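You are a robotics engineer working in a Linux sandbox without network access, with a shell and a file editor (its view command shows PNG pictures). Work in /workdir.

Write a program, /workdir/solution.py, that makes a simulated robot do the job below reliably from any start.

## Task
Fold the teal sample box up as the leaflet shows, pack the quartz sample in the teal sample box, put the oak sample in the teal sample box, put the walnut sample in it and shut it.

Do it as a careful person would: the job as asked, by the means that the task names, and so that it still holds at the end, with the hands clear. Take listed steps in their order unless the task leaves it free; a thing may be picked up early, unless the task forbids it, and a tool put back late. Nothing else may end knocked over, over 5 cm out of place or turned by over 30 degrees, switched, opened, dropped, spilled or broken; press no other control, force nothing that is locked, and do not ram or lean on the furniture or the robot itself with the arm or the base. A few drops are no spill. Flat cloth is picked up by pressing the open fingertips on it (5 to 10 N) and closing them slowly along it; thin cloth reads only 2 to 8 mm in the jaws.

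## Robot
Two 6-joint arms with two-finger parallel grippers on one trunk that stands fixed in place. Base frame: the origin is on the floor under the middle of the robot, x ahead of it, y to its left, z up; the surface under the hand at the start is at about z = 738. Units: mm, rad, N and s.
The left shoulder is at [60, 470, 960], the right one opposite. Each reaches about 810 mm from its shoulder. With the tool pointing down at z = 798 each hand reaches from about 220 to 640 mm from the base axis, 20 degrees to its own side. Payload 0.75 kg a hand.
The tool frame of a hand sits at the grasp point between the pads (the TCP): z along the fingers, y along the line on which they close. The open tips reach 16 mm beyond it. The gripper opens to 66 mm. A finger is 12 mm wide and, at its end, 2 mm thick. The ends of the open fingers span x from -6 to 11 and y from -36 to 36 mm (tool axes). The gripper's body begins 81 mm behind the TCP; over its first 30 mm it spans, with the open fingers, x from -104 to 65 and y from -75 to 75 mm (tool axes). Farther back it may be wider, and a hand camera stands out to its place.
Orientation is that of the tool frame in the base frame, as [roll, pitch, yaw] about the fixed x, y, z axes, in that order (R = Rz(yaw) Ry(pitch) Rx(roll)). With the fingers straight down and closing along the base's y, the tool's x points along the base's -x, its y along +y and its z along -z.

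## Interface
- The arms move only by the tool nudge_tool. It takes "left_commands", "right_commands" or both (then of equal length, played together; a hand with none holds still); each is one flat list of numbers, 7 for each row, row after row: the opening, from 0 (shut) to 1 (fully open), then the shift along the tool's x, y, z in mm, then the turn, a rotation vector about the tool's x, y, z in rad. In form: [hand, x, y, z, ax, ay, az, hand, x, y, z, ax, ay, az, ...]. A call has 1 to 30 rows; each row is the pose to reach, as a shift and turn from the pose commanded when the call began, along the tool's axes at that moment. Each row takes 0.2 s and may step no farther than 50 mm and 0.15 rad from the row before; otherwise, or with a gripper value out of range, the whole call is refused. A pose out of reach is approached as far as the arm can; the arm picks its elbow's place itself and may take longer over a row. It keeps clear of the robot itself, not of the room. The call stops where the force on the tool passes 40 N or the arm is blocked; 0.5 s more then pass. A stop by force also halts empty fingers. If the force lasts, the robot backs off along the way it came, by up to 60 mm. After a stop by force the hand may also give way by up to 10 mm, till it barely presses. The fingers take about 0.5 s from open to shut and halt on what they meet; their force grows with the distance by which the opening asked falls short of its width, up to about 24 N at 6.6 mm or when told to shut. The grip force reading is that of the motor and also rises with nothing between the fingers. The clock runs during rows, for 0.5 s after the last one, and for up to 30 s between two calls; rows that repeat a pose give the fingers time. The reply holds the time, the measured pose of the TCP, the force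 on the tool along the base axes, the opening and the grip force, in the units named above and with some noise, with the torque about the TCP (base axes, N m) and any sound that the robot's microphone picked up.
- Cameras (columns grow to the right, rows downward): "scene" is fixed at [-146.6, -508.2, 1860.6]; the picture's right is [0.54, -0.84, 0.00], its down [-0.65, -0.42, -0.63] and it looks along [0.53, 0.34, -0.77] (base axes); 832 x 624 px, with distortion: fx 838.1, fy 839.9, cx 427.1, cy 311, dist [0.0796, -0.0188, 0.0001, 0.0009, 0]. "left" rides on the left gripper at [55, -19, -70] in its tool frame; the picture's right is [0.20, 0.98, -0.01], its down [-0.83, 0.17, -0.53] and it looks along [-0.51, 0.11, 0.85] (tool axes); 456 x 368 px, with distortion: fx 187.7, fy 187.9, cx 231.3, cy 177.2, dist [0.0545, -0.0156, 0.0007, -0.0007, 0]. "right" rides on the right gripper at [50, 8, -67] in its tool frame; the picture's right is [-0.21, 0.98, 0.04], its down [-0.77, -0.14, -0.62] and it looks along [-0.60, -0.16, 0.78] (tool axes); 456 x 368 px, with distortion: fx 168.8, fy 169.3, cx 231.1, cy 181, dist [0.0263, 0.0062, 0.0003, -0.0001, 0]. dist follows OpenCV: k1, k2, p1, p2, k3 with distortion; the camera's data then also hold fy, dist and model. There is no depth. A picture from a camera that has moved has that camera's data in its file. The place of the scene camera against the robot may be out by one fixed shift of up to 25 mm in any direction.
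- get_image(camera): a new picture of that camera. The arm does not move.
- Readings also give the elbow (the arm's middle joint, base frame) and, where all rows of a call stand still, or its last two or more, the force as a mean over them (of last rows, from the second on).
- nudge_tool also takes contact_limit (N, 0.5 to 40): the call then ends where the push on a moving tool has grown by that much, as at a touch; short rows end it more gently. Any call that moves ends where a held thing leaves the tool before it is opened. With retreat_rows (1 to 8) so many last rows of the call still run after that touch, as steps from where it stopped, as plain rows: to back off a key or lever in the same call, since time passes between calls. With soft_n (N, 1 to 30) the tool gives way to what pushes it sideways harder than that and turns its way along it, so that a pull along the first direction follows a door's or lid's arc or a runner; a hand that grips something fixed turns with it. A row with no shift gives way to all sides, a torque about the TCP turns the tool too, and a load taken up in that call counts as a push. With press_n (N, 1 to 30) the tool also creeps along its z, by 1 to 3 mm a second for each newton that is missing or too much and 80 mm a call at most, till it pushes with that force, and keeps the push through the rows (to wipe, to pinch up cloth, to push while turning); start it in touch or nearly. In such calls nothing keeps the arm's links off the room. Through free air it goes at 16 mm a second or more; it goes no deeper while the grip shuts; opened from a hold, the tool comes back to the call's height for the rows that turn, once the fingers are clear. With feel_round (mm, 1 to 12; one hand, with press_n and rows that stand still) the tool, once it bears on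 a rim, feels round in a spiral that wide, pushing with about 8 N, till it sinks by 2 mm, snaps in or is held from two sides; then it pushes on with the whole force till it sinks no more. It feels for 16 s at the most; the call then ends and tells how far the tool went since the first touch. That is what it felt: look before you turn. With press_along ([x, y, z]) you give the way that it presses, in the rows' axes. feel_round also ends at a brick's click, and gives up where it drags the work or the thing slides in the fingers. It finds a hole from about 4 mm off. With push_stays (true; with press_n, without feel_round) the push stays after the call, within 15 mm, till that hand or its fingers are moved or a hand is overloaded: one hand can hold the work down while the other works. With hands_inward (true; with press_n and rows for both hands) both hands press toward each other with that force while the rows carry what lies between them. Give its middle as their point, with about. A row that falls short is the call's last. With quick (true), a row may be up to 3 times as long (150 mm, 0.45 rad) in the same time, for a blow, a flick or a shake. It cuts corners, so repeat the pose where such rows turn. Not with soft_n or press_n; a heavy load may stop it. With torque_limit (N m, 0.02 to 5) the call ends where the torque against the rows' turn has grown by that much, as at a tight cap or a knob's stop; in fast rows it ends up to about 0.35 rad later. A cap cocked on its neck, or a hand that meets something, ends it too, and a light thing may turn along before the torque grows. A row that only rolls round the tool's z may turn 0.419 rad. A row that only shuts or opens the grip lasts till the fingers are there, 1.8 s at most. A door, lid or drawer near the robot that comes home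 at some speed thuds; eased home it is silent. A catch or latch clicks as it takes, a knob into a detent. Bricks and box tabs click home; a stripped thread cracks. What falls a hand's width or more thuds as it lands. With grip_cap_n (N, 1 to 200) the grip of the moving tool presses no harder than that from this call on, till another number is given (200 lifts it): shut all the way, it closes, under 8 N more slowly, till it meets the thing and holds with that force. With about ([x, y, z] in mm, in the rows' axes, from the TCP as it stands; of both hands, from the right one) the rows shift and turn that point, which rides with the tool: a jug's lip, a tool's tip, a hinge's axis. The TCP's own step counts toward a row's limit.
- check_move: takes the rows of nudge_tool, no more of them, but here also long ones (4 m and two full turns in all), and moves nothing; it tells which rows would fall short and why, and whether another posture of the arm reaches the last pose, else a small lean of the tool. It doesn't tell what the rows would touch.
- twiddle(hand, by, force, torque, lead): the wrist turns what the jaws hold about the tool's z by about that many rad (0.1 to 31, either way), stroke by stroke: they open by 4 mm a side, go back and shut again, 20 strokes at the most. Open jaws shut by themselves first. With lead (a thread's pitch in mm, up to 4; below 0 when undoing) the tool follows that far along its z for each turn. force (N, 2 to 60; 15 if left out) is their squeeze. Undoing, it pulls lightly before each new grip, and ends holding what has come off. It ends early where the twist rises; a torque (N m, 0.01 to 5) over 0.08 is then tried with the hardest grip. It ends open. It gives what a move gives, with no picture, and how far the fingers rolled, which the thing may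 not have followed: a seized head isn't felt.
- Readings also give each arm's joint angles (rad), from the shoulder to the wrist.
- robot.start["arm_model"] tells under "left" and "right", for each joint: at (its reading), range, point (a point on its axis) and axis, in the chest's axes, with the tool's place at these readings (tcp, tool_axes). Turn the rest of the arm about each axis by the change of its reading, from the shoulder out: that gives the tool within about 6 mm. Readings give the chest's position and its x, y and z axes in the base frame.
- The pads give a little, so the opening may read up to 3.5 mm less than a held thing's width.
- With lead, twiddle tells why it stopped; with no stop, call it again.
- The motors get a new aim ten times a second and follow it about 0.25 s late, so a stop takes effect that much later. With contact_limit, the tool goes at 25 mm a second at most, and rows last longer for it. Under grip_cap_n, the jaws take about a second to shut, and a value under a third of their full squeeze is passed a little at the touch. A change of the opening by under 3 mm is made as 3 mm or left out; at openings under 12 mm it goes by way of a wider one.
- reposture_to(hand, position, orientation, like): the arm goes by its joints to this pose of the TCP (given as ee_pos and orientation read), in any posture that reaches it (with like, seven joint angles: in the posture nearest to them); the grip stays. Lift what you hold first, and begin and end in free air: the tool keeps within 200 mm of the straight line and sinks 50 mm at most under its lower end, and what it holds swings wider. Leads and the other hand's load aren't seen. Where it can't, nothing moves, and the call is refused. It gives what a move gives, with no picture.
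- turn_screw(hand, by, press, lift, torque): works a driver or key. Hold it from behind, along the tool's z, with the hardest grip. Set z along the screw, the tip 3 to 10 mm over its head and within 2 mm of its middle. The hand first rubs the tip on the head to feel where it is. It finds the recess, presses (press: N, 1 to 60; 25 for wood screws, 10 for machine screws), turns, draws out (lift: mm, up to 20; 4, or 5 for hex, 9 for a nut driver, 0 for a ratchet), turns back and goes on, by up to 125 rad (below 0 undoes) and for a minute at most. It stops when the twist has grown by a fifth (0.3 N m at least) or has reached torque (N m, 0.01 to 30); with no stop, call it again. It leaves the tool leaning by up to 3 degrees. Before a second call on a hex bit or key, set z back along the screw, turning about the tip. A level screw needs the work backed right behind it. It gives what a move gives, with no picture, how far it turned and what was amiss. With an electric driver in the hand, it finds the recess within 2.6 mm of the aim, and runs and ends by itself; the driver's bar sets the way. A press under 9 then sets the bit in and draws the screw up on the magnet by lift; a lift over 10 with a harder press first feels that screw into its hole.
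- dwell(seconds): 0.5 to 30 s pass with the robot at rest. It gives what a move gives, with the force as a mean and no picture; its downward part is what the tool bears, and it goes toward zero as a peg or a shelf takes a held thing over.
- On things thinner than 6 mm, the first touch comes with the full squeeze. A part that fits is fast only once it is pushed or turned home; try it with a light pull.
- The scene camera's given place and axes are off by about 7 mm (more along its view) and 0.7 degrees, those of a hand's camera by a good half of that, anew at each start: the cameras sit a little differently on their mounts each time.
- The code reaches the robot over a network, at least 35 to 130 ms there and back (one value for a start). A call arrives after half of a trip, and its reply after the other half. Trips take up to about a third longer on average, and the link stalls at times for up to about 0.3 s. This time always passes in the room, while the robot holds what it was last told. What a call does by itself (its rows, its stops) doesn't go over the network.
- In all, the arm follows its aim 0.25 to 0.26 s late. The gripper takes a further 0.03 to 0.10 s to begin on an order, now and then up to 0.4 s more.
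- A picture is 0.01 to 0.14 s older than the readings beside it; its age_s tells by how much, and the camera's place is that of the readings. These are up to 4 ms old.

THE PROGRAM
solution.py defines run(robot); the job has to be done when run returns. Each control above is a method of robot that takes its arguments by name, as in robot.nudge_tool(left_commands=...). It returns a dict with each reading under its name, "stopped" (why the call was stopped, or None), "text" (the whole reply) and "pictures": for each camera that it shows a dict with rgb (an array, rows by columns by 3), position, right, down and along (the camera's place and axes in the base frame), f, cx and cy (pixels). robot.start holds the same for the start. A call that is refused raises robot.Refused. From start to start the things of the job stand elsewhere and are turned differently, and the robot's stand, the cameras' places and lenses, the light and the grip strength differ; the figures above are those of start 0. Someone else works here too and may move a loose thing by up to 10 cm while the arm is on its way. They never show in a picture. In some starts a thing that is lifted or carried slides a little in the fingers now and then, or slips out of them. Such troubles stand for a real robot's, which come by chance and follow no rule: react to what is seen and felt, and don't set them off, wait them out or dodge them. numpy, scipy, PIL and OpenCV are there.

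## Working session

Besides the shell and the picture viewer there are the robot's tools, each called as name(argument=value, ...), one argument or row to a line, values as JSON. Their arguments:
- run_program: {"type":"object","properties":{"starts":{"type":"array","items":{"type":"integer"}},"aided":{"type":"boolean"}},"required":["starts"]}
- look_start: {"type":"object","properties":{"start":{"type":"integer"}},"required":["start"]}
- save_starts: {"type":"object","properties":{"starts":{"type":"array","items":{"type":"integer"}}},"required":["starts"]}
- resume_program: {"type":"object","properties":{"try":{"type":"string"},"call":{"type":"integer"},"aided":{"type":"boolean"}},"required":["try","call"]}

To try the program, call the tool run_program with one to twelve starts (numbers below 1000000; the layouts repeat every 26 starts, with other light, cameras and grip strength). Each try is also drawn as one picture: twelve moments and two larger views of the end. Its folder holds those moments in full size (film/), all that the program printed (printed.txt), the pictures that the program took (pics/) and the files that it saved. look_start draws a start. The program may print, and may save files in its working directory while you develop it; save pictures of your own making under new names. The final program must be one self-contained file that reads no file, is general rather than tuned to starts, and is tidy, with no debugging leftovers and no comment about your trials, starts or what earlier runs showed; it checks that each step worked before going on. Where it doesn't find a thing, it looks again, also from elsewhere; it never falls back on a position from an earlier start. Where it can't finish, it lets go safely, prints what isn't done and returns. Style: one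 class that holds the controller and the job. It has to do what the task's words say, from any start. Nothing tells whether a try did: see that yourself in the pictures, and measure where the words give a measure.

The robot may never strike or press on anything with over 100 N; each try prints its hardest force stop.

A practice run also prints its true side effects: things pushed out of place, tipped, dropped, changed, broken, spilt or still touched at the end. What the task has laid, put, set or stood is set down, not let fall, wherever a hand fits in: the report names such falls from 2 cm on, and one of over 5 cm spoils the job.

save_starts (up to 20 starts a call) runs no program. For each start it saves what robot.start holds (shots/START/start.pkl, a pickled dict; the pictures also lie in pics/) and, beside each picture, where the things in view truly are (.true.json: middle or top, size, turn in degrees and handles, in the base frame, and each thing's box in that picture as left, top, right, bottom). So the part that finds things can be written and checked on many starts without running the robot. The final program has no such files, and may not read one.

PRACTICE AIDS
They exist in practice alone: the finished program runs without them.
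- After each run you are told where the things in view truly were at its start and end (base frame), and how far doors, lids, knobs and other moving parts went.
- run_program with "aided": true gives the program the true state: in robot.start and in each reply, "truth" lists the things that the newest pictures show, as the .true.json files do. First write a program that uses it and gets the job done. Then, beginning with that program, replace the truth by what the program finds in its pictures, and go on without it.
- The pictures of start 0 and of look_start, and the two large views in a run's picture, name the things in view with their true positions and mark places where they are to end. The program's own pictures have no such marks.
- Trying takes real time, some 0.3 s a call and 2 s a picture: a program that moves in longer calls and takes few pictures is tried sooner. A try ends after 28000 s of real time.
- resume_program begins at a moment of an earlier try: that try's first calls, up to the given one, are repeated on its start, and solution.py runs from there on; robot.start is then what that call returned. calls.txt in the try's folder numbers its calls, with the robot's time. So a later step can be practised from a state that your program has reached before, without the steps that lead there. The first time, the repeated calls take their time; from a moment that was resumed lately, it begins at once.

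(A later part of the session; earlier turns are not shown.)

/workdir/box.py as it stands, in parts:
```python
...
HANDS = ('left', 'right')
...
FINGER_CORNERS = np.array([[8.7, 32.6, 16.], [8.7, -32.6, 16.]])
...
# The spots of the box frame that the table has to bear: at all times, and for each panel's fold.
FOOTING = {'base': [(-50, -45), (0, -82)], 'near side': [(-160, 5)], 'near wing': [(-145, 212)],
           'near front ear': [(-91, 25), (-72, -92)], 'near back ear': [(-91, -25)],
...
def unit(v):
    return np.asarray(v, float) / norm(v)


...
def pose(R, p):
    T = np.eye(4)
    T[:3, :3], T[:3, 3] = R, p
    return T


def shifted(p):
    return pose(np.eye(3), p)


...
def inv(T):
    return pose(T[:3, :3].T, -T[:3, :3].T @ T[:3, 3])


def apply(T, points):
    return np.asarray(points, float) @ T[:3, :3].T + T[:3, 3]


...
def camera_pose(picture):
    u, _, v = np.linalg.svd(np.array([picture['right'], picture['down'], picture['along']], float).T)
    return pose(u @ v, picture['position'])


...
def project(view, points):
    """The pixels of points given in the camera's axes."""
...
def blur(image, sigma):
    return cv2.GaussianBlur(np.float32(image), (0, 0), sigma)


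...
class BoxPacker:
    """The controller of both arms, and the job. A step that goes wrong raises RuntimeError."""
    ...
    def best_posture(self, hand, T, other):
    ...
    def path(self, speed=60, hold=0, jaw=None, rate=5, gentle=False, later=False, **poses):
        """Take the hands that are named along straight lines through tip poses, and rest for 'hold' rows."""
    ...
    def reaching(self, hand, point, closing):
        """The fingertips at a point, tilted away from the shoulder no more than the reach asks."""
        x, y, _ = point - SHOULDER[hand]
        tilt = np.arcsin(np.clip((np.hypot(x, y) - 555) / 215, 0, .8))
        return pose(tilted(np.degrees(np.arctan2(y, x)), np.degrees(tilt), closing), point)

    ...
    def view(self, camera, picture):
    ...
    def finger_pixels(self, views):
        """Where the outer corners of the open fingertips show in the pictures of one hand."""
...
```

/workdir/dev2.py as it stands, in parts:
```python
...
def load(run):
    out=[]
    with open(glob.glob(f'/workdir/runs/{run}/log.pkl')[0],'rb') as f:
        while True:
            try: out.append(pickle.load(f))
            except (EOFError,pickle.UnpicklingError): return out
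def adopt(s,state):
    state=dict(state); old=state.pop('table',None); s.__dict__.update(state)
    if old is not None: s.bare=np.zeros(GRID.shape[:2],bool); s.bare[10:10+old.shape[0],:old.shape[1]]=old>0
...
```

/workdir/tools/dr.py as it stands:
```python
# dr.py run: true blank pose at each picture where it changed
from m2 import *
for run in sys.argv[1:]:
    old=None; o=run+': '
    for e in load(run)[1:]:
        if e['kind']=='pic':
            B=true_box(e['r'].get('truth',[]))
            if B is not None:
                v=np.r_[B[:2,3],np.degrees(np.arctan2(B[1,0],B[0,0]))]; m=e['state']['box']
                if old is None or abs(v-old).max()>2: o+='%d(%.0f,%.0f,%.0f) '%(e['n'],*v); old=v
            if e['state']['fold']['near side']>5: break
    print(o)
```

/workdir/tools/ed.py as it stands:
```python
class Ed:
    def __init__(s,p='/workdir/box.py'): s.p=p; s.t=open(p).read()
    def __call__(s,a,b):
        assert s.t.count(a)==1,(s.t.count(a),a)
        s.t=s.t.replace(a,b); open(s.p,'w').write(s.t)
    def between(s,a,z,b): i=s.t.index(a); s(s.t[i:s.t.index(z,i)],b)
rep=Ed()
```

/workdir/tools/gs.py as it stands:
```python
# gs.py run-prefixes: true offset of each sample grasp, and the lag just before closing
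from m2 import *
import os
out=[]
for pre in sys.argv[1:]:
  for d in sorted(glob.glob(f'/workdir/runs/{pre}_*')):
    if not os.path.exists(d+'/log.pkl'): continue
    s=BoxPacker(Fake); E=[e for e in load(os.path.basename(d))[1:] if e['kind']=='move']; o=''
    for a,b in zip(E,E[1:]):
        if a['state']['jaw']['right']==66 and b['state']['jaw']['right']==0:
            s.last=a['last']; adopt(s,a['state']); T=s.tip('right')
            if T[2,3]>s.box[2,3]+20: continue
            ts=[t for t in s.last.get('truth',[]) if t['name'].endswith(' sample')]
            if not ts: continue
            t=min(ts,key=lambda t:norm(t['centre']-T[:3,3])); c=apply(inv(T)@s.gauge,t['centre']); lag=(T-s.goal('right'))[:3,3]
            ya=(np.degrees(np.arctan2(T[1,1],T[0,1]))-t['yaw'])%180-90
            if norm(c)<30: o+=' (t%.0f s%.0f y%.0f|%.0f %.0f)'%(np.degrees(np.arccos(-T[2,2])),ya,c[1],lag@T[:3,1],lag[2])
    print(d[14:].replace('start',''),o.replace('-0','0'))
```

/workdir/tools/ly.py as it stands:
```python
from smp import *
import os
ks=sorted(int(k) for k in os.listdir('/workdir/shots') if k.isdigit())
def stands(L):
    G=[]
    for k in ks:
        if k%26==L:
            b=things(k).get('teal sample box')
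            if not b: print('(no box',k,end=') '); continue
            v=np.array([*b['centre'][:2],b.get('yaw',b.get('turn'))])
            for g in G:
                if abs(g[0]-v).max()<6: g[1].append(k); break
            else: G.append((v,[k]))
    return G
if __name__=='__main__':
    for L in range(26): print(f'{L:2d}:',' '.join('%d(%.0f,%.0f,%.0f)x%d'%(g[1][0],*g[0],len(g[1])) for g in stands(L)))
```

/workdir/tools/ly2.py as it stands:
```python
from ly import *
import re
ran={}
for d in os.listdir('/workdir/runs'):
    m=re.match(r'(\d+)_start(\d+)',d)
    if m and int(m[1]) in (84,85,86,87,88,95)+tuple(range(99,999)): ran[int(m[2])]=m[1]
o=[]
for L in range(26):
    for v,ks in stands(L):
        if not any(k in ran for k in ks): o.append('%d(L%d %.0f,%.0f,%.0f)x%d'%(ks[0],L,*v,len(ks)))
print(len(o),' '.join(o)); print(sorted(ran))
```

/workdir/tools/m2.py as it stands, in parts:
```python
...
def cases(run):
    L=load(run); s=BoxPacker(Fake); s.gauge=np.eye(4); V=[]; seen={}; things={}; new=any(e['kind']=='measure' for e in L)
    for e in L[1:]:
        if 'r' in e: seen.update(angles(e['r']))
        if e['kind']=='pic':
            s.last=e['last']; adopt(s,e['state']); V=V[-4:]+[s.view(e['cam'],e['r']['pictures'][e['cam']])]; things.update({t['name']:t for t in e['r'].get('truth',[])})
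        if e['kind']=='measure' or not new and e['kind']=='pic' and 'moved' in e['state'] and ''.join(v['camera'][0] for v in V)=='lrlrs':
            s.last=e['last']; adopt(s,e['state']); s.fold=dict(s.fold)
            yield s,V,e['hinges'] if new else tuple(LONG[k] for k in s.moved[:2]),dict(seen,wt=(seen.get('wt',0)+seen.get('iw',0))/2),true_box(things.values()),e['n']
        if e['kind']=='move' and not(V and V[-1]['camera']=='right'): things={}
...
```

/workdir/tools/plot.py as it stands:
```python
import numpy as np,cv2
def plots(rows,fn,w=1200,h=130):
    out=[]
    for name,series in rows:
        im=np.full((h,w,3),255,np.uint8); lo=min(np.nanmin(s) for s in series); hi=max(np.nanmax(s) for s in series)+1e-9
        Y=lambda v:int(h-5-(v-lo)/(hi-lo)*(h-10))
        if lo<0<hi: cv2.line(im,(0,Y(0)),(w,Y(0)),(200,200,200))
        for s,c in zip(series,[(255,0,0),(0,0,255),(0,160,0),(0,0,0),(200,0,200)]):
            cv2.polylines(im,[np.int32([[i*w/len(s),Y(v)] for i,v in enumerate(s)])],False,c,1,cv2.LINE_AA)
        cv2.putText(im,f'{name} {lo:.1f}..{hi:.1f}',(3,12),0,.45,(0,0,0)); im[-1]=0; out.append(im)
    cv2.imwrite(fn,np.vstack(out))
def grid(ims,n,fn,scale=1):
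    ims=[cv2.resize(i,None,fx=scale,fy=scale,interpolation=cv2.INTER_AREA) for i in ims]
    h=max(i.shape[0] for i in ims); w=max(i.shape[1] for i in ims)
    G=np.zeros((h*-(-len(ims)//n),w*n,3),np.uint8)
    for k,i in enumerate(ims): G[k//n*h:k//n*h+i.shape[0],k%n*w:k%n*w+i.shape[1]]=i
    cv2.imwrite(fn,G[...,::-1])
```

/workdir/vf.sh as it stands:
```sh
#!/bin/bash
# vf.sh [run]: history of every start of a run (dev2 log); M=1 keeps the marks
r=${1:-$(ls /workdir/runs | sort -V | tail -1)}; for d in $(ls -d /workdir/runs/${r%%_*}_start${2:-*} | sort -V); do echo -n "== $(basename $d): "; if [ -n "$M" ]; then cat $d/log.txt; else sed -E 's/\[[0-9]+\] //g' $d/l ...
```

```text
truly, at the start (base frame, mm): teal sample box middle [382.0, 13.0, 739.0], turned 48.0 degrees; quartz sample middle [552.0, -192.0, 747.0], turned 38.0 degrees; teal sample box inside top [381.0, 14.0, 740.0], turned 48.0 degrees; oak sample middle [439.0, -252.0, 747.0], turned 63.0 degrees; walnut sample middle [605.0, -266.0, 747.0], turned -18.0 degrees; teal sample box back wall middle [291.0, 95.0, 739.0], turned to -0.0 degrees (shut 90.0, open 0.0); teal sample box right side middle [460.0, 101.0, 739.0], turned to 0.0 degrees (shut 90.0, open 0.0); teal sample box right back ear middle [369.0, 182.0, 739.0], turned to 0.0 degrees (shut 90.0, open 0.0); teal sample box left side middle [305.0, -74.0, 739.0], turned to 0.0 degrees (shut 90.0, open 0.0); teal sample box left back ear middle [214.0, 7.0, 739.0], turned to 0.0 degrees (shut 90.0, open 0.0); teal sample box front wall middle [474.0, -68.0, 739.0], turned to -0.0 degrees (shut 90.0, open 0.0); teal sample box lid middle [204.0, 172.0, 739.0], turned to -0.0 degrees (shut 90.0, open 0.0); teal sample box right front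 ear middle [552.0, 19.0, 739.0], turned to -0.0 degrees (shut 90.0, open 0.0); teal sample box wall top middle [495.0, -87.0, 739.0], turned to -0.0 degrees (shut 90.0, open 0.0); teal sample box right lid wing middle [272.0, 255.0, 739.0], turned to 0.0 degrees (shut 90.0, open 0.0); teal sample box left front ear middle [396.0, -156.0, 739.0], turned to -0.0 degrees (shut 90.0, open 0.0)
truly, at the end (base frame, mm): teal sample box inside top [432.0, -96.0, 740.0], turned 1.0 degrees; teal sample box wall top middle [433.0, -191.0, 790.0], turned to 86.4 degrees (shut 90.0, open 0.0); teal sample box front wall middle [433.0, -195.0, 764.0], turned to 89.5 degrees (shut 90.0, open 0.0); teal sample box lid flap middle [433.0, -183.0, 767.0], turned to 87.0 degrees (shut 90.0, open 0.0); teal sample box inner wall middle [433.0, -187.0, 765.0], turned to 92.7 degrees (shut 90.0, open 0.0); teal sample box left lid wing middle [345.0, -95.0, 769.0], turned to 90.3 degrees (shut 90.0, open 0.0); teal sample box left side middle [341.0, -99.0, 764.0], turned to 91.4 degrees (shut 90.0, open 0.0); teal sample box lid middle [432.0, -91.0, 789.0], turned to 92.8 degrees (shut 90.0, open 0.0); teal sample box right side middle [523.0, -97.0, 764.0], turned to 90.4 degrees (shut 90.0, open 0.0); teal sample box back wall middle [431.0, 0.0, 764.0], turned to 87.6 degrees (shut 90.0, open 0.0)
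truly, parts that move: teal sample box back wall turns from 90 (shut) to 0 (open) degrees: -0 at the start, -4.3 to 90.6 on the way, 87.6 at the end; teal sample box right side turns from 90 (shut) to 0 (open) degrees: 0 at the start, 0 to 152.6 on the way, 90.4 at the end; teal sample box right back ear turns from 90 (shut) to 0 (open) degrees: 0 at the start, -48.7 to 172 on the way, 89.5 at the end; teal sample box left side turns from 90 (shut) to 0 (open) degrees: 0 at the start, 0 to 157.9 on the way, 91.4 at the end; teal sample box left back ear turns from 90 (shut) to 0 (open) degrees: 0 at the start, -68.1 to 172 on the way, 90.2 at the end; teal sample box front wall turns from 90 (shut) to 0 (open) degrees: -0 at the start, -0 to 90.5 on the way, 89.5 at the end; teal sample box lid turns from 90 (shut) to 0 (open) degrees: -0 at the start, -2.4 to 92.8 on the way, 92.8 at the end; teal sample box right front ear turns from 90 (shut) to 0 (open) degrees: -0 at the start, -48.8 to 171.3 on the way, 89.6 at the end

start 18: the program ran to its end; ended at 1256 s after 774 calls; force stops 0; side effects: none; picture: runs/100_start18/film.png
truly, at the start (base frame, mm): teal sample box middle [385.0, 243.0, 734.0], turned 8.0 degrees; quartz sample middle [294.0, -35.0, 742.0], turned -51.0 degrees; teal sample box inside top [385.0, 245.0, 735.0], turned 8.0 degrees; oak sample middle [416.0, -1.0, 742.0], turned -76.0 degrees; walnut sample middle [487.0, -112.0, 742.0], turned -1.0 degrees; teal sample box inner wall middle [410.0, 65.0, 734.0], turned to 0.0 degrees (shut 90.0, open 0.0); teal sample box wall top middle [406.0, 93.0, 734.0], turned to -0.0 degrees (shut 90.0, open 0.0); teal sample box left front ear middle [287.0, 106.0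, 734.0], turned to -0.0 degrees (shut 90.0, open 0.0); teal sample box front wall middle [402.0, 122.0, 734.0], turned to -0.0 degrees (shut 90.0, open 0.0); teal sample box left side middle [269.0, 227.0, 734.0], turned to 0.0 degrees (shut 90.0, open 0.0); teal sample box back wall middle [368.0, 364.0, 734.0], turned to -0.0 degrees (shut 90.0, open 0.0); teal sample box right side middle [501.0, 259.0, 734.0], turned to 0.0 degrees (shut 90.0, open 0.0); teal sample box left back ear middle [253.0, 348.0, 734.0], turned to 0.0 degrees (shut 90.0, open 0.0); teal sample box right front ear middle [518.0, 138.0, 734.0], turned to -0.0 degrees (shut 90.0, open 0.0); teal sample box right back ear middle [484.0, 380.0, 734.0], turned to 0.0 degrees (shut 90.0, open 0.0); teal sample box lid middle [352.0, 480.0, 734.0], turned to 0.0 degrees (shut 90.0, open 0.0)
truly, at the end (base frame, mm): teal sample box inside top [422.0, -100.0, 735.0], turned 0.0 degrees; teal sample box wall top middle [421.0, -195.0, 785.0], turned to 91.8 degrees (shut 90.0, open 0.0); teal sample box front wall middle [421.0, -198.0, 759.0], turned to 89.5 degrees (shut 90.0, open 0.0); teal sample box lid flap middle [421.0, -187.0, 761.0], turned to 86.7 degrees (shut 90.0, open 0.0); teal sample box inner wall middle [421.0, -191.0, 759.0], turned to 87.4 degrees (shut 90.0, open 0.0); teal sample box left side middle [331.0, -101.0, 759.0], turned to 91.4 degrees (shut 90.0, open 0.0); teal sample box left lid wing middle [335.0, -97.0, 763.0], turned to 89.7 degrees (shut 90.0, open 0.0); teal sample box lid middle [422.0, -94.0, 784.0], turned to 93.1 degrees (shut 90.0, open 0.0); teal sample box right side middle [513.0, -102.0, 759.0], turned to 90.7 degrees (shut 90.0, open 0.0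); teal sample box back wall middle [423.0, -4.0, 759.0], turned to 87.6 degrees (shut 90.0, open 0.0)
truly, parts that move: teal sample box inner wall turns from 90 (shut) to 0 (open) degrees: 0 at the start, -0.3 to 112.1 on the way, 87.4 at the end; teal sample box wall top turns from 90 (shut) to 0 (open) degrees: -0 at the start, -0 to 98.2 on the way, 91.8 at the end; teal sample box left front ear turns from 90 (shut) to 0 (open) degrees: -0 at the start, -69.8 to 172 on the way, 89.6 at the end; teal sample box front wall turns from 90 (shut) to 0 (open) degrees: -0 at the start, -0 to 90.6 on the way, 89.5 at the end; teal sample box left side turns from 90 (shut) to 0 (open) degrees: 0 at the start, 0 to 158.4 on the way, 91.4 at the end; teal sample box back wall turns from 90 (shut) to 0 (open) degrees: -0 at the start, -6.9 to 90.5 on the way, 87.6 at the end; teal sample box right side turns from 90 (shut) to 0 (open) degrees: 0 at the start, 0 to 157.3 on the way, 90.7 at the end; teal sample box left back ear turns from 90 (shut) to 0 (open) degrees: 0 at the start, -69.7 to 168.6 on the way, 89.5 at the end

start 253: the program ran to its end; ended at 1176 s after 688 calls; force stops 0; side effects: none; picture: runs/100_start253/film.png
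truly, at the start (base frame, mm): teal sample box middle [343.0, -111.0, 742.0], turned 15.0 degrees; quartz sample middle [636.0, -258.0, 751.0], turned -159.0 degrees; teal sample box inside top [343.0, -110.0, 744.0], turned 15.0 degrees; oak sample middle [300.0, -374.0, 751.0], turned 161.0 degrees; walnut sample middle [529.0, -487.0, 751.0], turned 27.0 degrees; teal sample box back wall middle [312.0, 7.0, 742.0], turned to -0.0 degrees (shut 90.0, open 0.0); teal sample box left back ear middle [199.0, -23.0, 742.0], turned to 0.0 degrees (shut 90.0, open 0.0); teal sample box left side middle [230.0, -141.0, 742.0], turned to 0.0 degrees (shut 90.0, open 0.0); teal sample box right back ear middle [425.0, 36.0, 742.0], turned to 0.0 degrees (shut 90.0, open 0.0); teal sample box lid middle [282.0, 120.0, 742.0], turned to 0.0 degrees (shut 90.0, open 0.0); teal sample box right side middle [457.0, -82.0, 742.0], turned to 0.0 degrees (shut 90.0, open 0.0); teal sample box left lid wing middle [178.0, 96.0, 742.0], turned to 0.0 degrees (shut 90.0, open 0.0); teal sample box front wall middle [374.0, -230.0, 742.0], turned to -0.0 degrees (shut 90.0, open 0.0); teal sample box left front ear middle [261.0, -260.0, 742.0], turned to -0.0 degrees (shut 90.0, open 0.0); teal sample box inner wall middle [389.0, -285.0, 742.0], turned to 0.0 degrees (shut 90.0, open 0.0); teal sample box wall top middle [382.0, -258.0, 742.0], turned to -0.0 degrees (shut 90.0, open 0.0)
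truly, at the end (base frame, mm): teal sample box middle [417.0, -101.0, 742.0], turned 1.0 degrees; teal sample box wall top middle [419.0, -195.0, 793.0], turned to 88.9 degrees (shut 90.0, open 0.0); teal sample box front wall middle [419.0, -198.0, 768.0], turned to 89.4 degrees (shut 90.0, open 0.0); teal sample box lid flap middle [418.0, -186.0, 771.0], turned to 87.0 degrees (shut 90.0, open 0.0); teal sample box inner wall middle [419.0, -191.0, 768.0], turned to 90.3 degrees (shut 90.0, open 0.0); teal sample box left lid wing middle [330.0, -99.0, 773.0], turned to 90.3 degrees (shut 90.0, open 0.0); teal sample box left side middle [326.0, -103.0, 768.0], turned to 91.4 degrees (shut 90.0, open 0.0); teal sample box lid middle [417.0, -94.0, 793.0], turned to 92.7 degrees (shut 90.0, open 0.0); teal sample box right side middle [508.0, -99.0, 768.0], turned to 90.9 degrees (shut 90.0, open 0.0); teal sample box back wall middle [415.0, -3.0, 768.0], turned to 87.6 degrees (shut 90.0, open 0.0)
truly, parts that move: teal sample box back wall turns from 90 (shut) to 0 (open) degrees: -0 at the start, -7.9 to 90.5 on the way, 87.6 at the end; teal sample box left back ear turns from 90 (shut) to 0 (open) degrees: 0 at the start, -65.2 to 165.5 on the way, 89.5 at the end; teal sample box left side turns from 90 (shut) to 0 (open) degrees: 0 at the start, 0 to 157 on the way, 91.4 at the end; teal sample box right back ear turns from 90 (shut) to 0 (open) degrees: 0 at the start, -64.6 to 172 on the way, 89.5 at the end; teal sample box lid turns from 90 (shut) to 0 (open) degrees: 0 at the start, -6.5 to 92.7 on the way, 92.7 at the end; teal sample box right side turns from 90 (shut) to 0 (open) degrees: 0 at the start, 0 to 156.8 on the way, 90.9 at the end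; teal sample box left lid wing turns from 90 (shut) to 0 (open) degrees: 0 at the start, 0 to 167.6 on the way, 90.3 at the end; teal sample box front wall turns from 90 (shut) to 0 (open) degrees: -0 at the start, -0 to 90.5 on the way, 89.4 at the end
```

```bash
cd /workdir; ./vf.sh
```

```text
== 100_start18: cal1.00 cal0.99 parkq (21 quartz moved 68) <23 ! park: no hold on the quartz sample> parkq slid-0/1 parkw slid-1/1 parko slid1/4 to(419,0,0) slidelr to(419,0,0) slidelr cal0.98 poke+21 Ls:88 preRs:10 Rs:83 Rs:89 Rfe:88 Lfe:85 Lfe:92 poke+3 fw:39/44,wt12/7 (342 heard: click, click) roll_front:fw90,wt94/90 Rbe:90 Lbe:88 to(415,-105,0) slidelr drag: preRw:3 to(415,-105,0) slidelr drag: poke+20 Rw:96 preLw:1/6 poke-42 Lw?:39/42 Lw:99 poke+35 flap:60 lift_lid:bw15,2,Lw99/90 raise_back:bw30,lid3 : put_inq slid2/-1 put_inq: put_ino slid-/1 put_ino: put_inw slid2/1 put_inw: tuck_lid:bw90/88,94,flap60/87 <774 ! The box is folded, packed and shut.> END 774 
== 100_start28: cal0.99 cal0.97 parko slid0/3 parkw slid-1/3 parkq slid-0/4 to(419,0,0) slidelr to(419,0,0) slidelr cal0.98 poke+19 Ls:88 preRs:8 poke+18 Rs:83 Rs:90 Rfe:89 Lfe:85 Lfe:92 poke+3 fw:40/45,wt11/6 (333 heard: click, click) roll_front:fw90,wt84/90 to(419,0,0) slidelr drag: Rbe:92 Lbe:88 to(415,-105,0) slidelr drag: preRw:3 poke+15 Rw:96 preLw:4/7 poke-40 Lw?:38 Lw:95 poke+34 flap:56 lift_lid:bw16,0 raise_back:bw30,lid4 : put_inq slid2/1 put_inq: put_ino slid-/3 put_ino: put_inw slid0/3 put_inw: tuck_lid:bw88,104/93,flap56/87 <769 ! The box is folded, packed and shut.> END 769 
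== 100_start38: cal0.86 cal0.92 parkq slid-1/-1 parkw slid1/1 to(439,0,0) slidelr to(439,0,0) slidelr to(439,0,0) slidelr to(439,0,0) slidelr cal0.94 to(434,0,0) slidelr drag: edge Ls?:0 to(474,0,0) slidelr drag: poke+32 Ls:88 to(419,0,0) slidelr drag: preRs:5/9 poke+19 Rs:84 Rs:90 to(419,0,0) slidelr drag: Rfe:88 Lfe:86 poke-0 fw?:0,wt0/3 poke+5 fw:36/45,wt15/7 (440 heard: click, click) roll_front:fw90,wt90 to(419,0,0) slidelr drag: Rbe:92 Lbe:88 to(415,-105,0) slidelr drag: preRw:4 to(415,-105,0) slidelr drag: poke+21 Rw:97 to(449,-105,-3) slidelr drag: preLw:3/6 poke-43 Lw?:40 to(415,-105,0) slidelr drag: Lw:99 poke+35 flap:55 lift_lid:bw12/16,6/-2,Lw99/90 raise_back:bw26/30,lid7/2 : put_inq slid-0/0 put_inq: put_ino slid0/0 put_ino: put_inw slid1/1 put_inw: tuck_lid:bw90/88,100/93,flap55/87 <926 ! The box is folded, packed and shut.> END 926 
== 100_start50: cal0.98 cal0.91 parko slid2/1 parkw fetch(596,-129) [('r', 631, -115, 529, -152)] (33 walnut moved 95) at(509,-166) parkw slid0/0 parkq slid-2/-0 to(449,10,-3) slidel to(449,10,-3) slidelr to(449,10,-3) slidelr to(449,10,-3) slidelr to(449,10,-3) slidelr cal0.97 poke-29 Ls?:28 to(419,0,0) slidelr drag: Ls:88 preRs:9 Rs:84 Rs:90 Rfe:86 to(419,0,0) slidelr drag: Rfe:93 Lfe:88 poke-0 fw?:0,wt0 poke+4 fw:40/45,wt11/6 (459 heard: click, click) roll_front:fw92/90,wt89 Rbe:90 Lbe:87 Lbe:93 to(415,-105,0) slidelr drag: preRw:2/5 poke+21 Rw:98 preLw:1/6 edge Lw?:0/6 to(444,-105,-3) slidelr drag: preLw:2/6 poke-49 Lw?:47 to(415,-105,0) slidelr drag: Lw:96 poke+28 flap:58 lift_lid:bw15,0 raise_back:bw28,lid6/3 : put_inq slid-2/-2 put_inq: put_ino slid1/2 put_ino: put_inw slid-1/-2 put_inw: tuck_lid:bw90,101/92,flap58/88 <971 ! The box is folded, packed and shut.> END 971 
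== 100_start211: cal0.92 cal0.94 <44 ! Stopped: the oak sample is not to be seen. Not done: lay out the flat box, fold the box up, pack the quartz sample, pack the oak sample, pack the waln> END 44 
== 100_start222: cal0.96 cal0.90 parkq slid-0/3 parko slid-3/-5 parkw slid1/5 to(419,0,0) slidelr to(419,0,0) slidelr cal0.89 poke+28 Ls:90 preRs:6 poke+18 Rs:84 Rs:90 Rfe:89 Lfe:86 poke+2 fw:44,wt9 (318 heard: click, click) roll_front:fw90,wt92 to(419,0,0) slidelr drag: Rbe:91 Lbe:90 to(415,-105,0) slidelr drag: preRw:4 to(415,-105,0) slidelr drag: poke+18 Rw:96 (499 left tool) preLw:3 to(415,-105,0) slidelr drag: poke-40 Lw?:40 Lw:94 poke+20 flap:58 lift_lid:bw15,1 raise_back:bw29,lid3 : put_inq slid-0/-0 put_inq: put_ino slid-1/-1 put_ino: put_inw slid-2/0 put_inw: tuck_lid:bw88,98/92,flap58/87 <790 ! The box is folded, packed and shut.> END 790 
== 100_start227: cal0.97 cal0.95 parko slid7/0 parkw slid2/1 parkq (54 left tool) <55 ! park: stopped in row 1 (right hand): the held thing left the tool> parkq (72 left tool) <73 ! park: stopped in row 5 (right hand): the held thing left the tool> parkq slid-/1 to(419,0,0) slidelr <100 ! drag: stopped in row 3 (left hand): the force on the tool passed its limit at 43 N> to(419,0,0) slidelr <115 ! drag: stopped in row 3 (left hand): the force on the tool passed its limit at 55 N> to(419,0,0) slidelr <130 ! drag: stopped in row 3 (left hand): the force on the tool passed its limit at 49 N> to(419,0,0) slidelr cal0.98 poke+24 Ls:87 preRs:6/9 poke+20 Rs:84 Rs:91 Rfe:86 Lfe:87 poke+3 fw:38/45,wt13/6 (375 heard: click, click) roll_front:fw88,wt94/90 Rbe:92 Lbe:85 Lbe:92 to(415,-105,0) slidelr drag: preRw:4 to(415,-105,0) slidelr drag: poke+18 Rw:95 preLw:2/6 to(415,-105,0) slidelr drag: poke-40 Lw?:37/40 Lw:95 poke+33 flap:59 lift_lid:bw14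,3/-1 raise_back:bw28,lid4/1 : put_inq slid-0/-0 put_inq: put_ino slid-/1 put_ino: put_inw slid1/0 put_inw: tuck_lid:bw88,98/92,flap59/87 <842 ! The box is folded, packed and shut.> END 842 
== 100_start247: cal0.97 cal0.95 parkw slid1/-8 parkq slid2/-7 parko slid-4/2 to(419,0,0) slidelr to(419,0,0) slidelr to(419,0,0) slidelr to(419,0,0) slidelr to(419,0,0) slidelr to(419,0,0) slidelr to(419,0,0) slidelr cal0.96 to(419,0,0) slidelr drag: poke-31 Ls?:32 Ls:87 to(419,0,0) slidelr drag: preRs:4/9 poke+22 Rs:84 Rs:90 Rfe:86 Lfe:88 poke+3 fw:42/45,wt9/6 (431 heard: click, click) roll_front:fw90,wt96/90 to(419,0,0) slidelr drag: Rbe:91 Lbe:86 Lbe:91/94 to(415,-105,0) slidelr drag:X+3 preRw:2/5,X+3 to(415,-105,0) slidelr drag: poke+18 Rw:97 preLw:4 to(415,-105,0) slidelr drag: poke-41 Lw?:38/41 Lw:95 poke+30 flap:58 lift_lid:bw15,1,X+3 raise_back:bw24/30,lid10/3 : put_inq slid2/1 put_inq:X+4 put_ino slid-/-1 put_ino:X+3 put_inw slid1/2 put_inw:X+3 tuck_lid:bw94/88,100/93,flap58/87 <922 ! The box is folded, packed and shut.> END 922 
== 100_start250: cal1.00 cal1.00 parkq slid2/1 parkw slid1/1 parko slid-2/-2 to(419,0,0) slidel to(419,0,0) slidelr cal1.00 poke+28 Ls:88 preRs:6/9 poke+20 Rs:84 Rs:88 Rfe:88 Lfe:86 poke+3 fw:44,wt8 (322 heard: click, click) roll_front:fw90,wt94/90 to(419,0,0) slidelr drag: Rbe:90 Lbe:86 to(419,0,0) slidelr drag: Lbe:93 to(415,-105,0) slidelr drag: preRw:4 poke+18 Rw:96 to(415,-105,0) slidelr drag: preLw:1/6 poke-42 Lw?:40 Lw:95,X+3 poke+28 flap:56 lift_lid:bw10/17,8/-2 raise_back:bw28/30,lid6/2,X+3 : put_inq slid1/0 put_inq:X+3 put_ino (709 oak moved 52) <711 ! put in: no hold on the oak sample> put_ino?: put_ino slid-/-3 tilt4 put_ino: put_inw slid2/2 put_inw: tuck_lid:bw87,102/93,flap56/87 <826 ! The box is folded, packed and shut.> END 826 
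== 100_start253: cal0.99 cal0.99 to(419,0,0) slidelr cal0.99 poke+19 Ls:88 preRs:6/9 poke+20 Rs:84 Rs:90 Rfe:88 Lfe:88 poke+2 fw:39/45,wt12/7 (255 heard: click, click) roll_front:fw91,wt94/90 Rbe:93 Lbe:88 to(415,-105,0) slidelr drag: preRw:2/5 to(415,-105,0) slidelr drag: poke+16 Rw:98 preLw:2/7 poke-41 Lw?:39 Lw:96 poke+29 flap:62/58 lift_lid:bw16,0 raise_back:bw32,lid0 : put_inq slid0/-0 put_inq: put_ino slid1/1 put_ino: put_inw slid1/1 put_inw: tuck_lid:bw92/88,103/93,flap62/87 <688 ! The box is folded, packed and shut.> END 688 
== 100_start261: cal0.97 cal0.94 parkq slid-0/2 parko slid-2/1 to(419,0,0) slidelr <49 ! drag: stopped in row 9 (left hand): the force on the tool passed its limit at 40 N> to(419,0,0) slidelr cal0.95 poke-30 Ls?:30 Ls:87 preRs:7 poke+19 Rs:84 Rs:90 Rfe:89 Lfe:86 poke+5 fw:50/45,wt3/6 (324 heard: click, click) roll_front:fw90,wt93/90 to(419,0,0) slidelr drag: Rbe:91 Lbe:87 Lbe:94 to(415,-105,0) slidelr drag: preRw:4 to(415,-105,0) slidelr drag: poke+18 Rw:98 preLw:2/6 poke-42 Lw?:40 Lw:94 poke+18 flap:56 lift_lid:bw14,0 raise_back:bw30,lid4 : put_inq slid-2/-0 put_inq: put_ino slid0/-1 put_ino: put_inw slid0/1 put_inw: tuck_lid:bw86,98/92,flap56/87 <786 ! The box is folded, packed and shut.> END 786 
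== 100_start288: cal0.94 cal0.93 parko slid-1/-0 parkq slid0/-1 to(419,0,0) slidelr to(419,0,0) slidelr cal0.96 poke+22 Ls:88 preRs:5/9 poke+22 Rs:84 Rs:89 Rfe:90 Lfe:88 poke+4 fw:49/45,wt4 (300 heard: click, click) roll_front:fw92,wt92 Rbe:91 to(419,0,0) slidelr drag: Lbe:87 Lbe:94 to(415,-105,0) slidelr drag: preRw:2/5 to(415,-105,0) slidelr drag: poke+17 Rw:96 preLw:2/6 poke-41 Lw?:40 Lw:95,X+3 poke+21 flap:55 lift_lid:bw12/17,4/-2 raise_back:bw28/30,lid5/2,X+3 : put_inq slid1/1 put_inq:X+3 put_ino slid-/2 put_ino: put_inw slid0/-1 put_inw: tuck_lid:bw90,100/93,flap55/87 <768 ! The box is folded, packed and shut.> END 768 
```

```bash
cd /workdir && cp box.py box_100.py; cd tools; python3 dr.py 100_start247 100_start227 100_start50 100_start38; python3 fe.py 100_start227 112 116 | cut -c1-200; python3 fe.py 100_start247 84 122 | grep -v " 1[0-9][0-9]|\| 3[0-9][0-9]|" | cut -c1-200
```

```text
100_start247: 4(353,167,14) 79(442,10,6) 93(439,10,5) 121(436,9,5) 147(432,8,4) 188(423,5,2) 240(427,5,1) 
100_start227: 4(267,132,15) 109(270,130,14) 124(273,130,14) 139(276,123,14) 151(406,15,-0) 199(408,19,-1) 
100_start50: 4(470,239,32) 92(489,23,32) 110(489,11,7) 125(480,9,4) 140(465,11,0) 154(458,8,-1) 205(429,-0,-1) 
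100_start38: 4(497,108,21) 61(468,13,6) 79(452,3,3) 93(447,-0,2) 107(443,-1,1) 137(434,-2,0) 171(470,-0,-0) 206(474,2,-1) 225(424,-1,-1) 
112  L(282 390 71|-1 0 -0|P0 0 0 F2 0 -11 ft0 -1 4) R(330 13 71|0 -2 -1|P0 0 0 F2 4 -2 ft-5 -8 2) q=(585,-365,9 y-168) o=(297,-289,9 y35) w=(494,-284,9 y23) B=(277,130,14) 
113  L(280 392 3|-3 3 1|P0 0 0 F9 -4 -41 ft-6 3 25) R(330 14 3|0 -1 2|P0 0 0 F3 6 -15 ft0 -1 7) 
114  L(280 393 3|-3 3 1|P0 0 -13 F5 -3 -38 ft-2 2 30) R(330 14 3|1 -1 2|P0 0 -13 F0 1 -18 ft-2 -4 18) 
115  L(285 388 3|0 0 0|P2 -2 -6 F0 0 -3 ft1 -2 4) R(332 12 5|0 0 0|P2 -2 -13 F0 0 -3 ft-5 -9 1) B=(280,126,14) stopped in row 3 (left hand): the force on the tool passed i
116  L(285 389 3|0 1 -0|P0 0 0 F1 -1 -3 ft-1 0 2) R(333 12 6|1 0 1|P0 0 0 F0 0 1 ft0 0 -2) B=(280,129,14) 
84  L(395 251 4|0 0 2|P0 0 -13 F4 -2 -28 ft1 -1 23) R(426 -127 -9|-5 -4 -10|P0 0 -13 F0 0 -9 ft-1 -1 2) q=(441,-320,8 y22) o=(549,-275,8 y-158) w=(331,-292,8 y33) B=(445,4,5) 
85  L(395 251 4|1 1 3|P0 0 -10 F1 -2 -18 ft1 1 12) R(385 -129 -10|-9 -4 -12|P-3 0 -13 F-1 1 0 ft8 7 -3) B=(442,4,5) 
87  R(387 -131 -10|-7 -6 -12|P0 0 -13 F2 2 -1 ft4 5 -4) 
88  L(395 251 4|1 1 2|P0 0 0 F1 -2 -8 ft-1 2 6) R(390 -128 -1|-4 -3 -3|P0 0 0 F2 2 5 ft1 1 -4) 
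96  L(395 251 71|0 0 -0|P0 0 0 F4 -2 -17 ft2 -1 3) R(427 -124 70|0 -1 -1|P0 0 0 F4 3 -5 ft-7 -6 2) 
97  L(395 251 4|0 0 2|P0 0 0 F6 -3 -22 ft-2 0 12) R(427 -124 0|0 -1 -1|P0 0 0 F3 2 -12 ft1 0 3) 
98  L(395 251 4|0 1 2|P0 0 -13 F4 -2 -28 ft0 -1 23) R(423 -128 -9|-4 -5 -10|P0 0 -13 F1 0 -11 ft0 0 2) 
99  L(395 251 4|1 1 2|P0 0 -10 F2 -3 -19 ft4 -1 12) R(385 -128 -10|-9 -3 -12|P-3 0 -13 F-2 0 1 ft8 6 -3) 
101  R(388 -131 -10|-6 -6 -12|P0 -1 -13 F2 1 -3 ft6 7 -4) 
102  L(395 251 4|1 1 2|P0 0 0 F2 -2 -8 ft3 -1 4) R(392 -127 -0|-2 -2 -2|P0 0 0 F2 2 3 ft4 4 -4) 
110  L(395 250 72|0 0 0|P0 0 0 F1 0 -11 ft1 -2 3) R(423 -123 71|-1 0 -1|P0 0 0 F4 3 -4 ft-6 -5 2) 
111  L(396 251 4|0 0 3|P0 0 0 F6 -3 -24 ft-1 1 11) R(424 -124 0|-1 0 -1|P0 0 0 F3 2 -13 ft2 1 2) 
112  L(396 251 4|1 0 3|P0 0 -13 F3 -2 -29 ft0 -1 22) R(420 -129 -10|-5 -6 -11|P0 0 -13 F1 1 -10 ft0 -1 2) 
113  L(395 251 4|1 1 3|P0 0 -11 F1 -2 -20 ft5 -1 12) R(385 -128 -10|-9 -3 -12|P-3 0 -13 F-1 0 0 ft8 7 -4) B=(438,3,4) 
115  R(387 -131 -11|-7 -6 -12|P0 -1 -13 F1 0 0 ft6 8 -3) 
116  L(395 251 4|1 1 3|P0 0 0 F2 -2 -8 ft0 0 2) R(391 -128 -1|-3 -3 -3|P0 0 0 F2 3 4 ft1 1 -4) 
```

```bash
cd /workdir/tools && cat > c1.py <<'EOF'
# c1.py prefixes: the first calibration's error against the final one, at typical tip poses (box-relative)
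from m2 import *
import os
for pre in sys.argv[1:]:
  for d in sorted(glob.glob(f'/workdir/runs/{pre}_*')):
    if not os.path.exists(d+'/log.pkl'): continue
    S=[]
    with open(d+'/log.pkl','rb') as f:
        while True:
            try: e=pickle.load(f)
            except EOFError: break
            st=e.get('state')
            if not st: continue
            if st['cal']['left'].any() and (not S or (S[-1]['cal']['left']!=st['cal']['left']).any()): S.append(st)
            if st['fold']['near side']>5: break
    if len(S)<3: continue
    a,b=BoxPacker(Fake),BoxPacker(Fake); adopt(a,S[1]); adopt(b,S[-1]); o=''
    for h,P in (('right',[(420,-125),(500,-300),(330,-280)]),('left',[(400,250)])):
        for p in P:
            T=a.reaching(h,np.r_[p,a.box[2,3]+3],90+20*SIDE[h]); q=a.best_posture(h,T,None)
            A,B=(inv(s.gauge)@s.arm(h,q)[0]@shifted(FINGERTIP) for s in (a,b)); o+=' (%.0f %.0f %.0f)'%tuple((B-A)[:3,3])
    print(d[14:].replace('start',''),o.replace('-0','0'))
EOF
python3 c1.py 086 087 095 099 100
```

```text
086_17  (-1 0 -1) (-2 0 0) (-2 1 1) (-1 0 0)
086_21  (1 0 0) (0 -1 0) (0 0 0) (0 0 1)
086_23  (0 1 0) (-2 0 0) (-1 2 0) (-2 1 0)
086_3  (0 -1 1) (0 0 1) (-1 -1 1) (-1 1 1)
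086_32  (0 0 0) (-1 0 0) (-1 0 1) (0 1 1)
086_4  (0 1 -1) (1 1 -1) (1 1 -1) (-3 1 1)
087_15  (1 0 0) (1 1 0) (1 0 0) (-2 -1 -2)
087_20  (0 0 0) (0 0 0) (0 0 0) (-1 -1 -2)
087_22  (2 1 0) (3 1 0) (2 0 0) (-2 0 0)
087_24  (0 0 -1) (-1 -1 -1) (-1 0 -1) (1 0 -2)
087_25  (0 0 0) (-1 0 0) (-1 1 0) (1 0 0)
087_44  (-1 -1 0) (-3 -1 0) (-3 0 0) (-1 0 1)
095_100  (1 0 -1) (1 2 -1) (1 -1 0) (0 2 1)
095_225  (2 0 0) (3 1 0) (3 0 -1) (0 1 -1)
095_246  (0 -1 -1) (0 -2 -1) (1 0 -2) (1 1 0)
099_217  (1 1 0) (1 1 0) (1 1 0) (-1 1 1)
099_271  (1 0 -1) (1 1 -1) (1 0 0) (-2 0 1)
099_52  (1 0 0) (1 0 0) (1 1 -1) (0 0 0)
100_18  (1 0 1) (1 1 1) (1 0 1) (-2 0 2)
100_222  (2 1 -1) (3 2 -1) (3 1 0) (-2 0 0)
100_227  (-1 0 -1) (-2 -1 -1) (-2 1 -1) (2 2 -2)
100_247  (-4 -4 13) (-4 -4 13) (-5 -4 13) (0 1 -3)
100_250  (0 1 -1) (0 1 -1) (-1 1 0) (-2 1 1)
100_253  (0 0 1) (-2 0 1) (-2 0 0) (1 1 -1)
100_261  (-2 -1 -1) (-5 -2 0) (-4 1 0) (1 -1 -3)
100_28  (1 0 -1) (1 0 -1) (1 0 -1) (0 2 -2)
100_288  (-1 -1 1) (-2 -2 1) (-2 0 2) (1 1 -2)
100_38  (0 1 0) (-1 0 0) (-1 1 1) (-1 0 -1)
100_50  (0 0 0) (-1 0 0) (-1 1 -1) (-1 1 -2)
```

```bash
cd /workdir/tools && cat > fc.py <<'EOF'
# cache the mean hand pictures of each survey -> /tmp/fing.pkl
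from m2 import *
import os
C=pickle.load(open('/tmp/fing.pkl','rb')) if os.path.exists('/tmp/fing.pkl') else {}
for pre in sys.argv[1:]:
  for d in sorted(glob.glob(f'/workdir/runs/{pre}_*')):
    if not os.path.exists(d+'/log.pkl'): continue
    S=[]; V=[]; cal=None
    with open(d+'/log.pkl','rb') as f:
        while True:
            try: e=pickle.load(f)
            except EOFError: break
            st=e.get('state')
            if not st: continue
            if st['cal']['left'].any() and (cal is None or (cal!=st['cal']['left']).any()): S.append((st,list(V))); cal=st['cal']['left']
            if e['kind']=='pic':
                if e['cam']=='scene':
                    if V[-2]['camera']=='left': V=V[-2:]
                    else: V.pop()
                elif e['cam']=='left' or V[-1]['camera']=='left': V.append(dict(e['r']['pictures'][e['cam']],camera=e['cam']))
            if st['fold']['near side']>5: break
    if len(S)>2: C[d[14:].replace('start','')]=[({k:st[k] for k in('cal','mount')},V) for st,V in S]
pickle.dump(C,open('/tmp/fing.pkl','wb')); print(len(C),[len(v) for _,v in C['100_247']])
EOF
python3 fc.py 085 086 087 095 099 100; cat > fv.py <<'EOF'
from m2 import *
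from plot import grid
C=pickle.load(open('/tmp/fing.pkl','rb')); s=BoxPacker(Fake); ims=[]
for a in sys.argv[1:]:
    k,h=a.split(':'); h={'l':'left','r':'right'}[h]
    for st,V in C[k]:
        adopt(s,st); V=[v for v in V if v['camera']==h]; P=s.finger_pixels(V); N=project(V[0],apply(inv(s.mount[h]),FINGER_CORNERS))
        im=cv2.resize(np.uint8(255*(np.mean([v['rgb'] for v in V],0)/255)**.6),None,fx=2,fy=2,interpolation=cv2.INTER_CUBIC)
        for p,n in zip(P,N): cv2.circle(im,tuple(np.int32(2*p+.5)),3,(255,0,0),-1); cv2.circle(im,tuple(np.int32(2*n+.5)),3,(255,255,0),1)
        ims.append(im[200:480,270:730]); print(k,len(V),(P-N).round(1).tolist(),s.cal[h][:6])
grid(ims,3,'/workdir/pics/a.png',1)
EOF
python3 fv.py 100_247:r
```

```text
34 [2, 8, 14]
100_247 1 [[-27.6, -33.6], [10.0, -7.2]] [  3.   15.6 -19.4  -0.1  -6.3  18.5]
100_247 4 [[8.4, -29.9], [10.0, -7.2]] [ -2.4   9.3   1.1  -4.6 -22.6  13.7]
100_247 7 [[43.0, -19.0], [10.0, -7.2]] [-8.   1.2 14.9 -2.8 -5.5 -3.4]
```

View /workdir/pics/a.png

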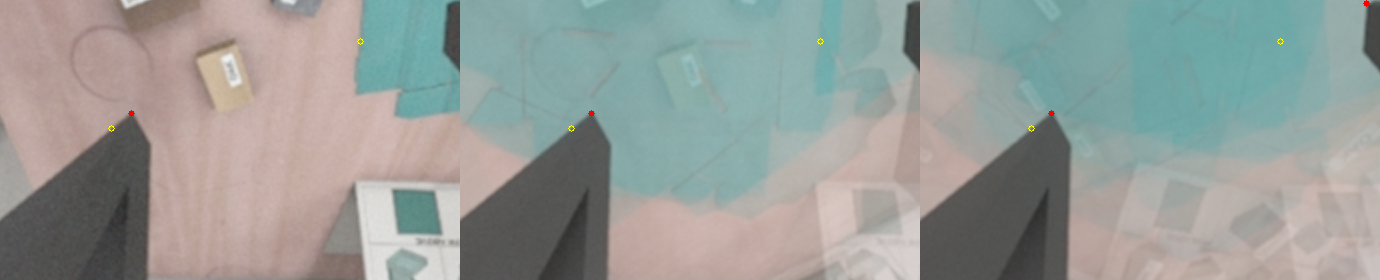

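```bash
cd /workdir/tools && cat > f2.py <<'EOF'
from m2 import *
from plot import grid
import os
C=pickle.load(open('/tmp/fing.pkl','rb'))
A=np.array([v[-1][0]['cal'][h] for v in C.values() for h in HANDS]); print('mean',A.mean(0),'\nsd',A.std(0),'\nmax',abs(A).max(0))
A=np.array([v[-1][0]['cal']['scene'] for v in C.values()]); print('scene',A.mean(0),A.std(0),abs(A).max(0))
ims=[]
for k in (247,0,1,2,3,4):
    class R: start=pickle.load(open(f'/workdir/shots/{k}/start.pkl','rb'))
    s=BoxPacker(R); v=R.start['pictures']['right']; im=np.uint8(255*(v['rgb']/255)**.6).copy()
    for kk,c in zip((1,-1),FINGER_CORNERS):
        for p,col in zip(project(v,apply(inv(s.mount['right']),c+[[0,0,0],[-8,0,0],[4,6*kk,-16],[-12,0,-16],[8,12*kk,-32],[-16,0,-32]])),((255,0,0),(0,255,0),(0,0,255),(255,255,0),(0,0,255),(255,255,0))): cv2.circle(im,tuple(np.int32(p)),2,col,-1)
    ims.append(im[60:320])
grid(ims,3,'/workdir/pics/a.png',1)
EOF
python3 f2.py
```

```text
mean [-0.4 -0.3  1.5 -2.7  0.  -0.7  0.  -1.2  1.6  0.9  3.9 -3.4 10.5 -0.   0.  -0.2] 
sd [ 2.7  2.3  5.   3.9  2.9  2.5  0.1 13.7  3.9  5.8 39.2 22.3 42.1  1.3  1.5  0.9] 
max [  8.    5.8  15.9  14.5   8.9   6.4   0.3  32.8  15.3  15.9 122.4  47.8 136.8   3.1   3.8   2.1]
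scene [ 0.4 -5.6 -4.5  2.3  1.1 -3.5 -0. ] [ 7.2  7.3 10.9  5.3  5.8  5.5  0.1] [19.6 21.  28.1 14.2 12.9 13.9  0.2]
```

View /workdir/pics/a.png

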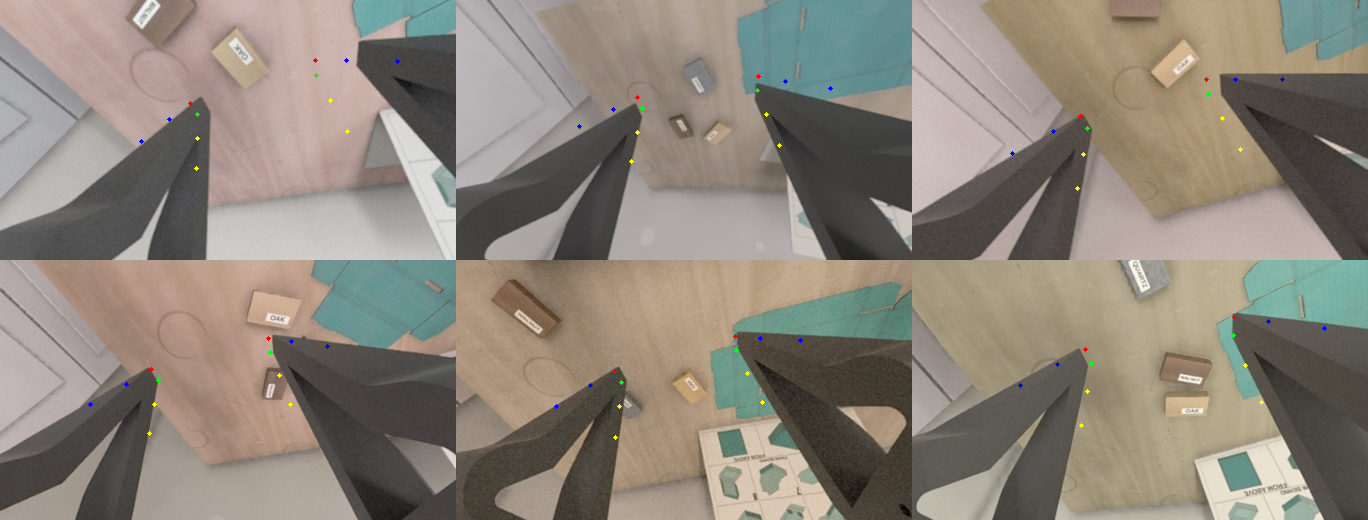

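```bash
cd /workdir/tools && cat > e.py <<'EOF'
from ed import rep
rep.between("        grey, found = blur(np.mean([view['rgb'][..., 1]","                u, v = np.meshgrid(*[np.linspace(-size",'''        grey, found = blur(np.mean([view['rgb'][..., 1] for view in views], 0), .5), []
        mount = self.mount[views[0]['camera']]

        def pixels(shift, marks):
            """For a shift of the camera, spots given by their share along and across each finger's outline."""
            points = [[corner + [4 * u - 8 * v * (1 + u), 6 * k * u * (1 - v), -16 * u] for u, v in marks]
                      for k, corner in zip((1, -1), FINGER_CORNERS)]
            return project(views[0], apply(inv(mount), points) - shift)

        shifts = np.array(list(itertools.product(range(-14, 15), range(-14, 15), range(-26, 27, 2))))
        shares = .15, .3, .6, 1, 1.5
        inside = list(itertools.product(shares, (.25, .75)))
        outside = [*itertools.product(shares, (-.3, 1.3)), *itertools.product((-.2, -.3), (0, 1))]
        on, off = (map_coordinates(np.log(grey.T + 5), pixels(shifts[:, None, None], marks).T, order=1, mode='nearest')
                   for marks in (inside, outside))
        for pixel, end, back in pixels(shifts[np.argmax(off.mean((0, 1)) - on.mean((0, 1)))], [(0, 0), (0, 1), (1, 0)]):
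            out = unit(unit(pixel - back) + unit(pixel - end))
            across = np.array([-out[1], out[0]])
            for size in (12, 8):
''')
rep("seat_spread = [4] * 3 + [6] * 3 + [.3]","seat_spread = [4, 4, 7] + [6] * 3 + [.3]")
EOF
python3 e.py; cat > f3.py <<'EOF'
from m2 import *
from plot import grid
import box_100,os,time
C=pickle.load(open('/tmp/fing.pkl','rb')); s=BoxPacker(Fake); ims=[]
for k,S in C.items():
    for h in HANDS:
        adopt(s,S[-1][0]); ref=box_100.BoxPacker.finger_pixels(s,[v for v in S[-1][1] if v['camera']==h])
        t=time.time(); d=[norm(s.finger_pixels([v for v in V if v['camera']==h])-ref,axis=1).max() for _,V in S]; t=time.time()-t
        o=[norm(box_100.BoxPacker.finger_pixels(s,[v for v in V if v['camera']==h])-ref,axis=1).max() for _,V in S]
        if max(d+o)>.8: print(k,h,'new',np.round(d,1),'old',np.round(o,1))
print(t/3)
for k in sorted(int(k) for k in os.listdir('/workdir/shots') if k.isdigit()):
    st=pickle.load(open(f'/workdir/shots/{k}/start.pkl','rb'))
    for h in HANDS:
        s.mount[h]=inv(pose(Rotation.from_euler('xyz',st[h+'_orientation']).as_matrix(),st[h+'_ee_pos']))@camera_pose(st['pictures'][h]); v=dict(st['pictures'][h],camera=h)
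        for p in s.finger_pixels([v]):
            im=cv2.resize(cv2.getRectSubPix(np.uint8(255*(v['rgb']/255)**.7),(17,17),tuple(map(float,p))),None,fx=2,fy=2); im[16:18,16:18]=(255,0,0); im[0]=im[:,0]=255; ims.append(im)
grid(ims,40,'/workdir/pics/a.png',1); print(len(ims))
EOF
python3 f3.py
```

```text
085_12 right new [0.3 0.2 0.1] old [26.1  0.3  0. ]
085_13 right new [13.7  0.4  0.2] old [14.   0.4  0. ]
087_22 right new [0.8 0.6 0.1] old [0.9 0.8 0. ]
095_100 right new [30.3  0.4  0. ] old [65.5  0.4  0. ]
099_271 right new [27.1  0.3  0.1] old [31.6  0.3  0. ]
100_222 right new [11.3  0.6  0.1] old [31.2  0.5  0. ]
100_247 right new [0.2 0.1 0.1] old [72.1 36.3  0. ]
100_250 left new [2.5 0.1 0. ] old [7.3 0.1 0. ]
100_250 right new [14.8  0.1  0.1] old [14.9  0.1  0. ]
100_50 left new [5.1 0.1 0.1] old [0.3 0.1 0. ]
100_50 right new [1.  0.8 0.1] old [1.  0.8 0. ]
0.09188310305277507
584
```

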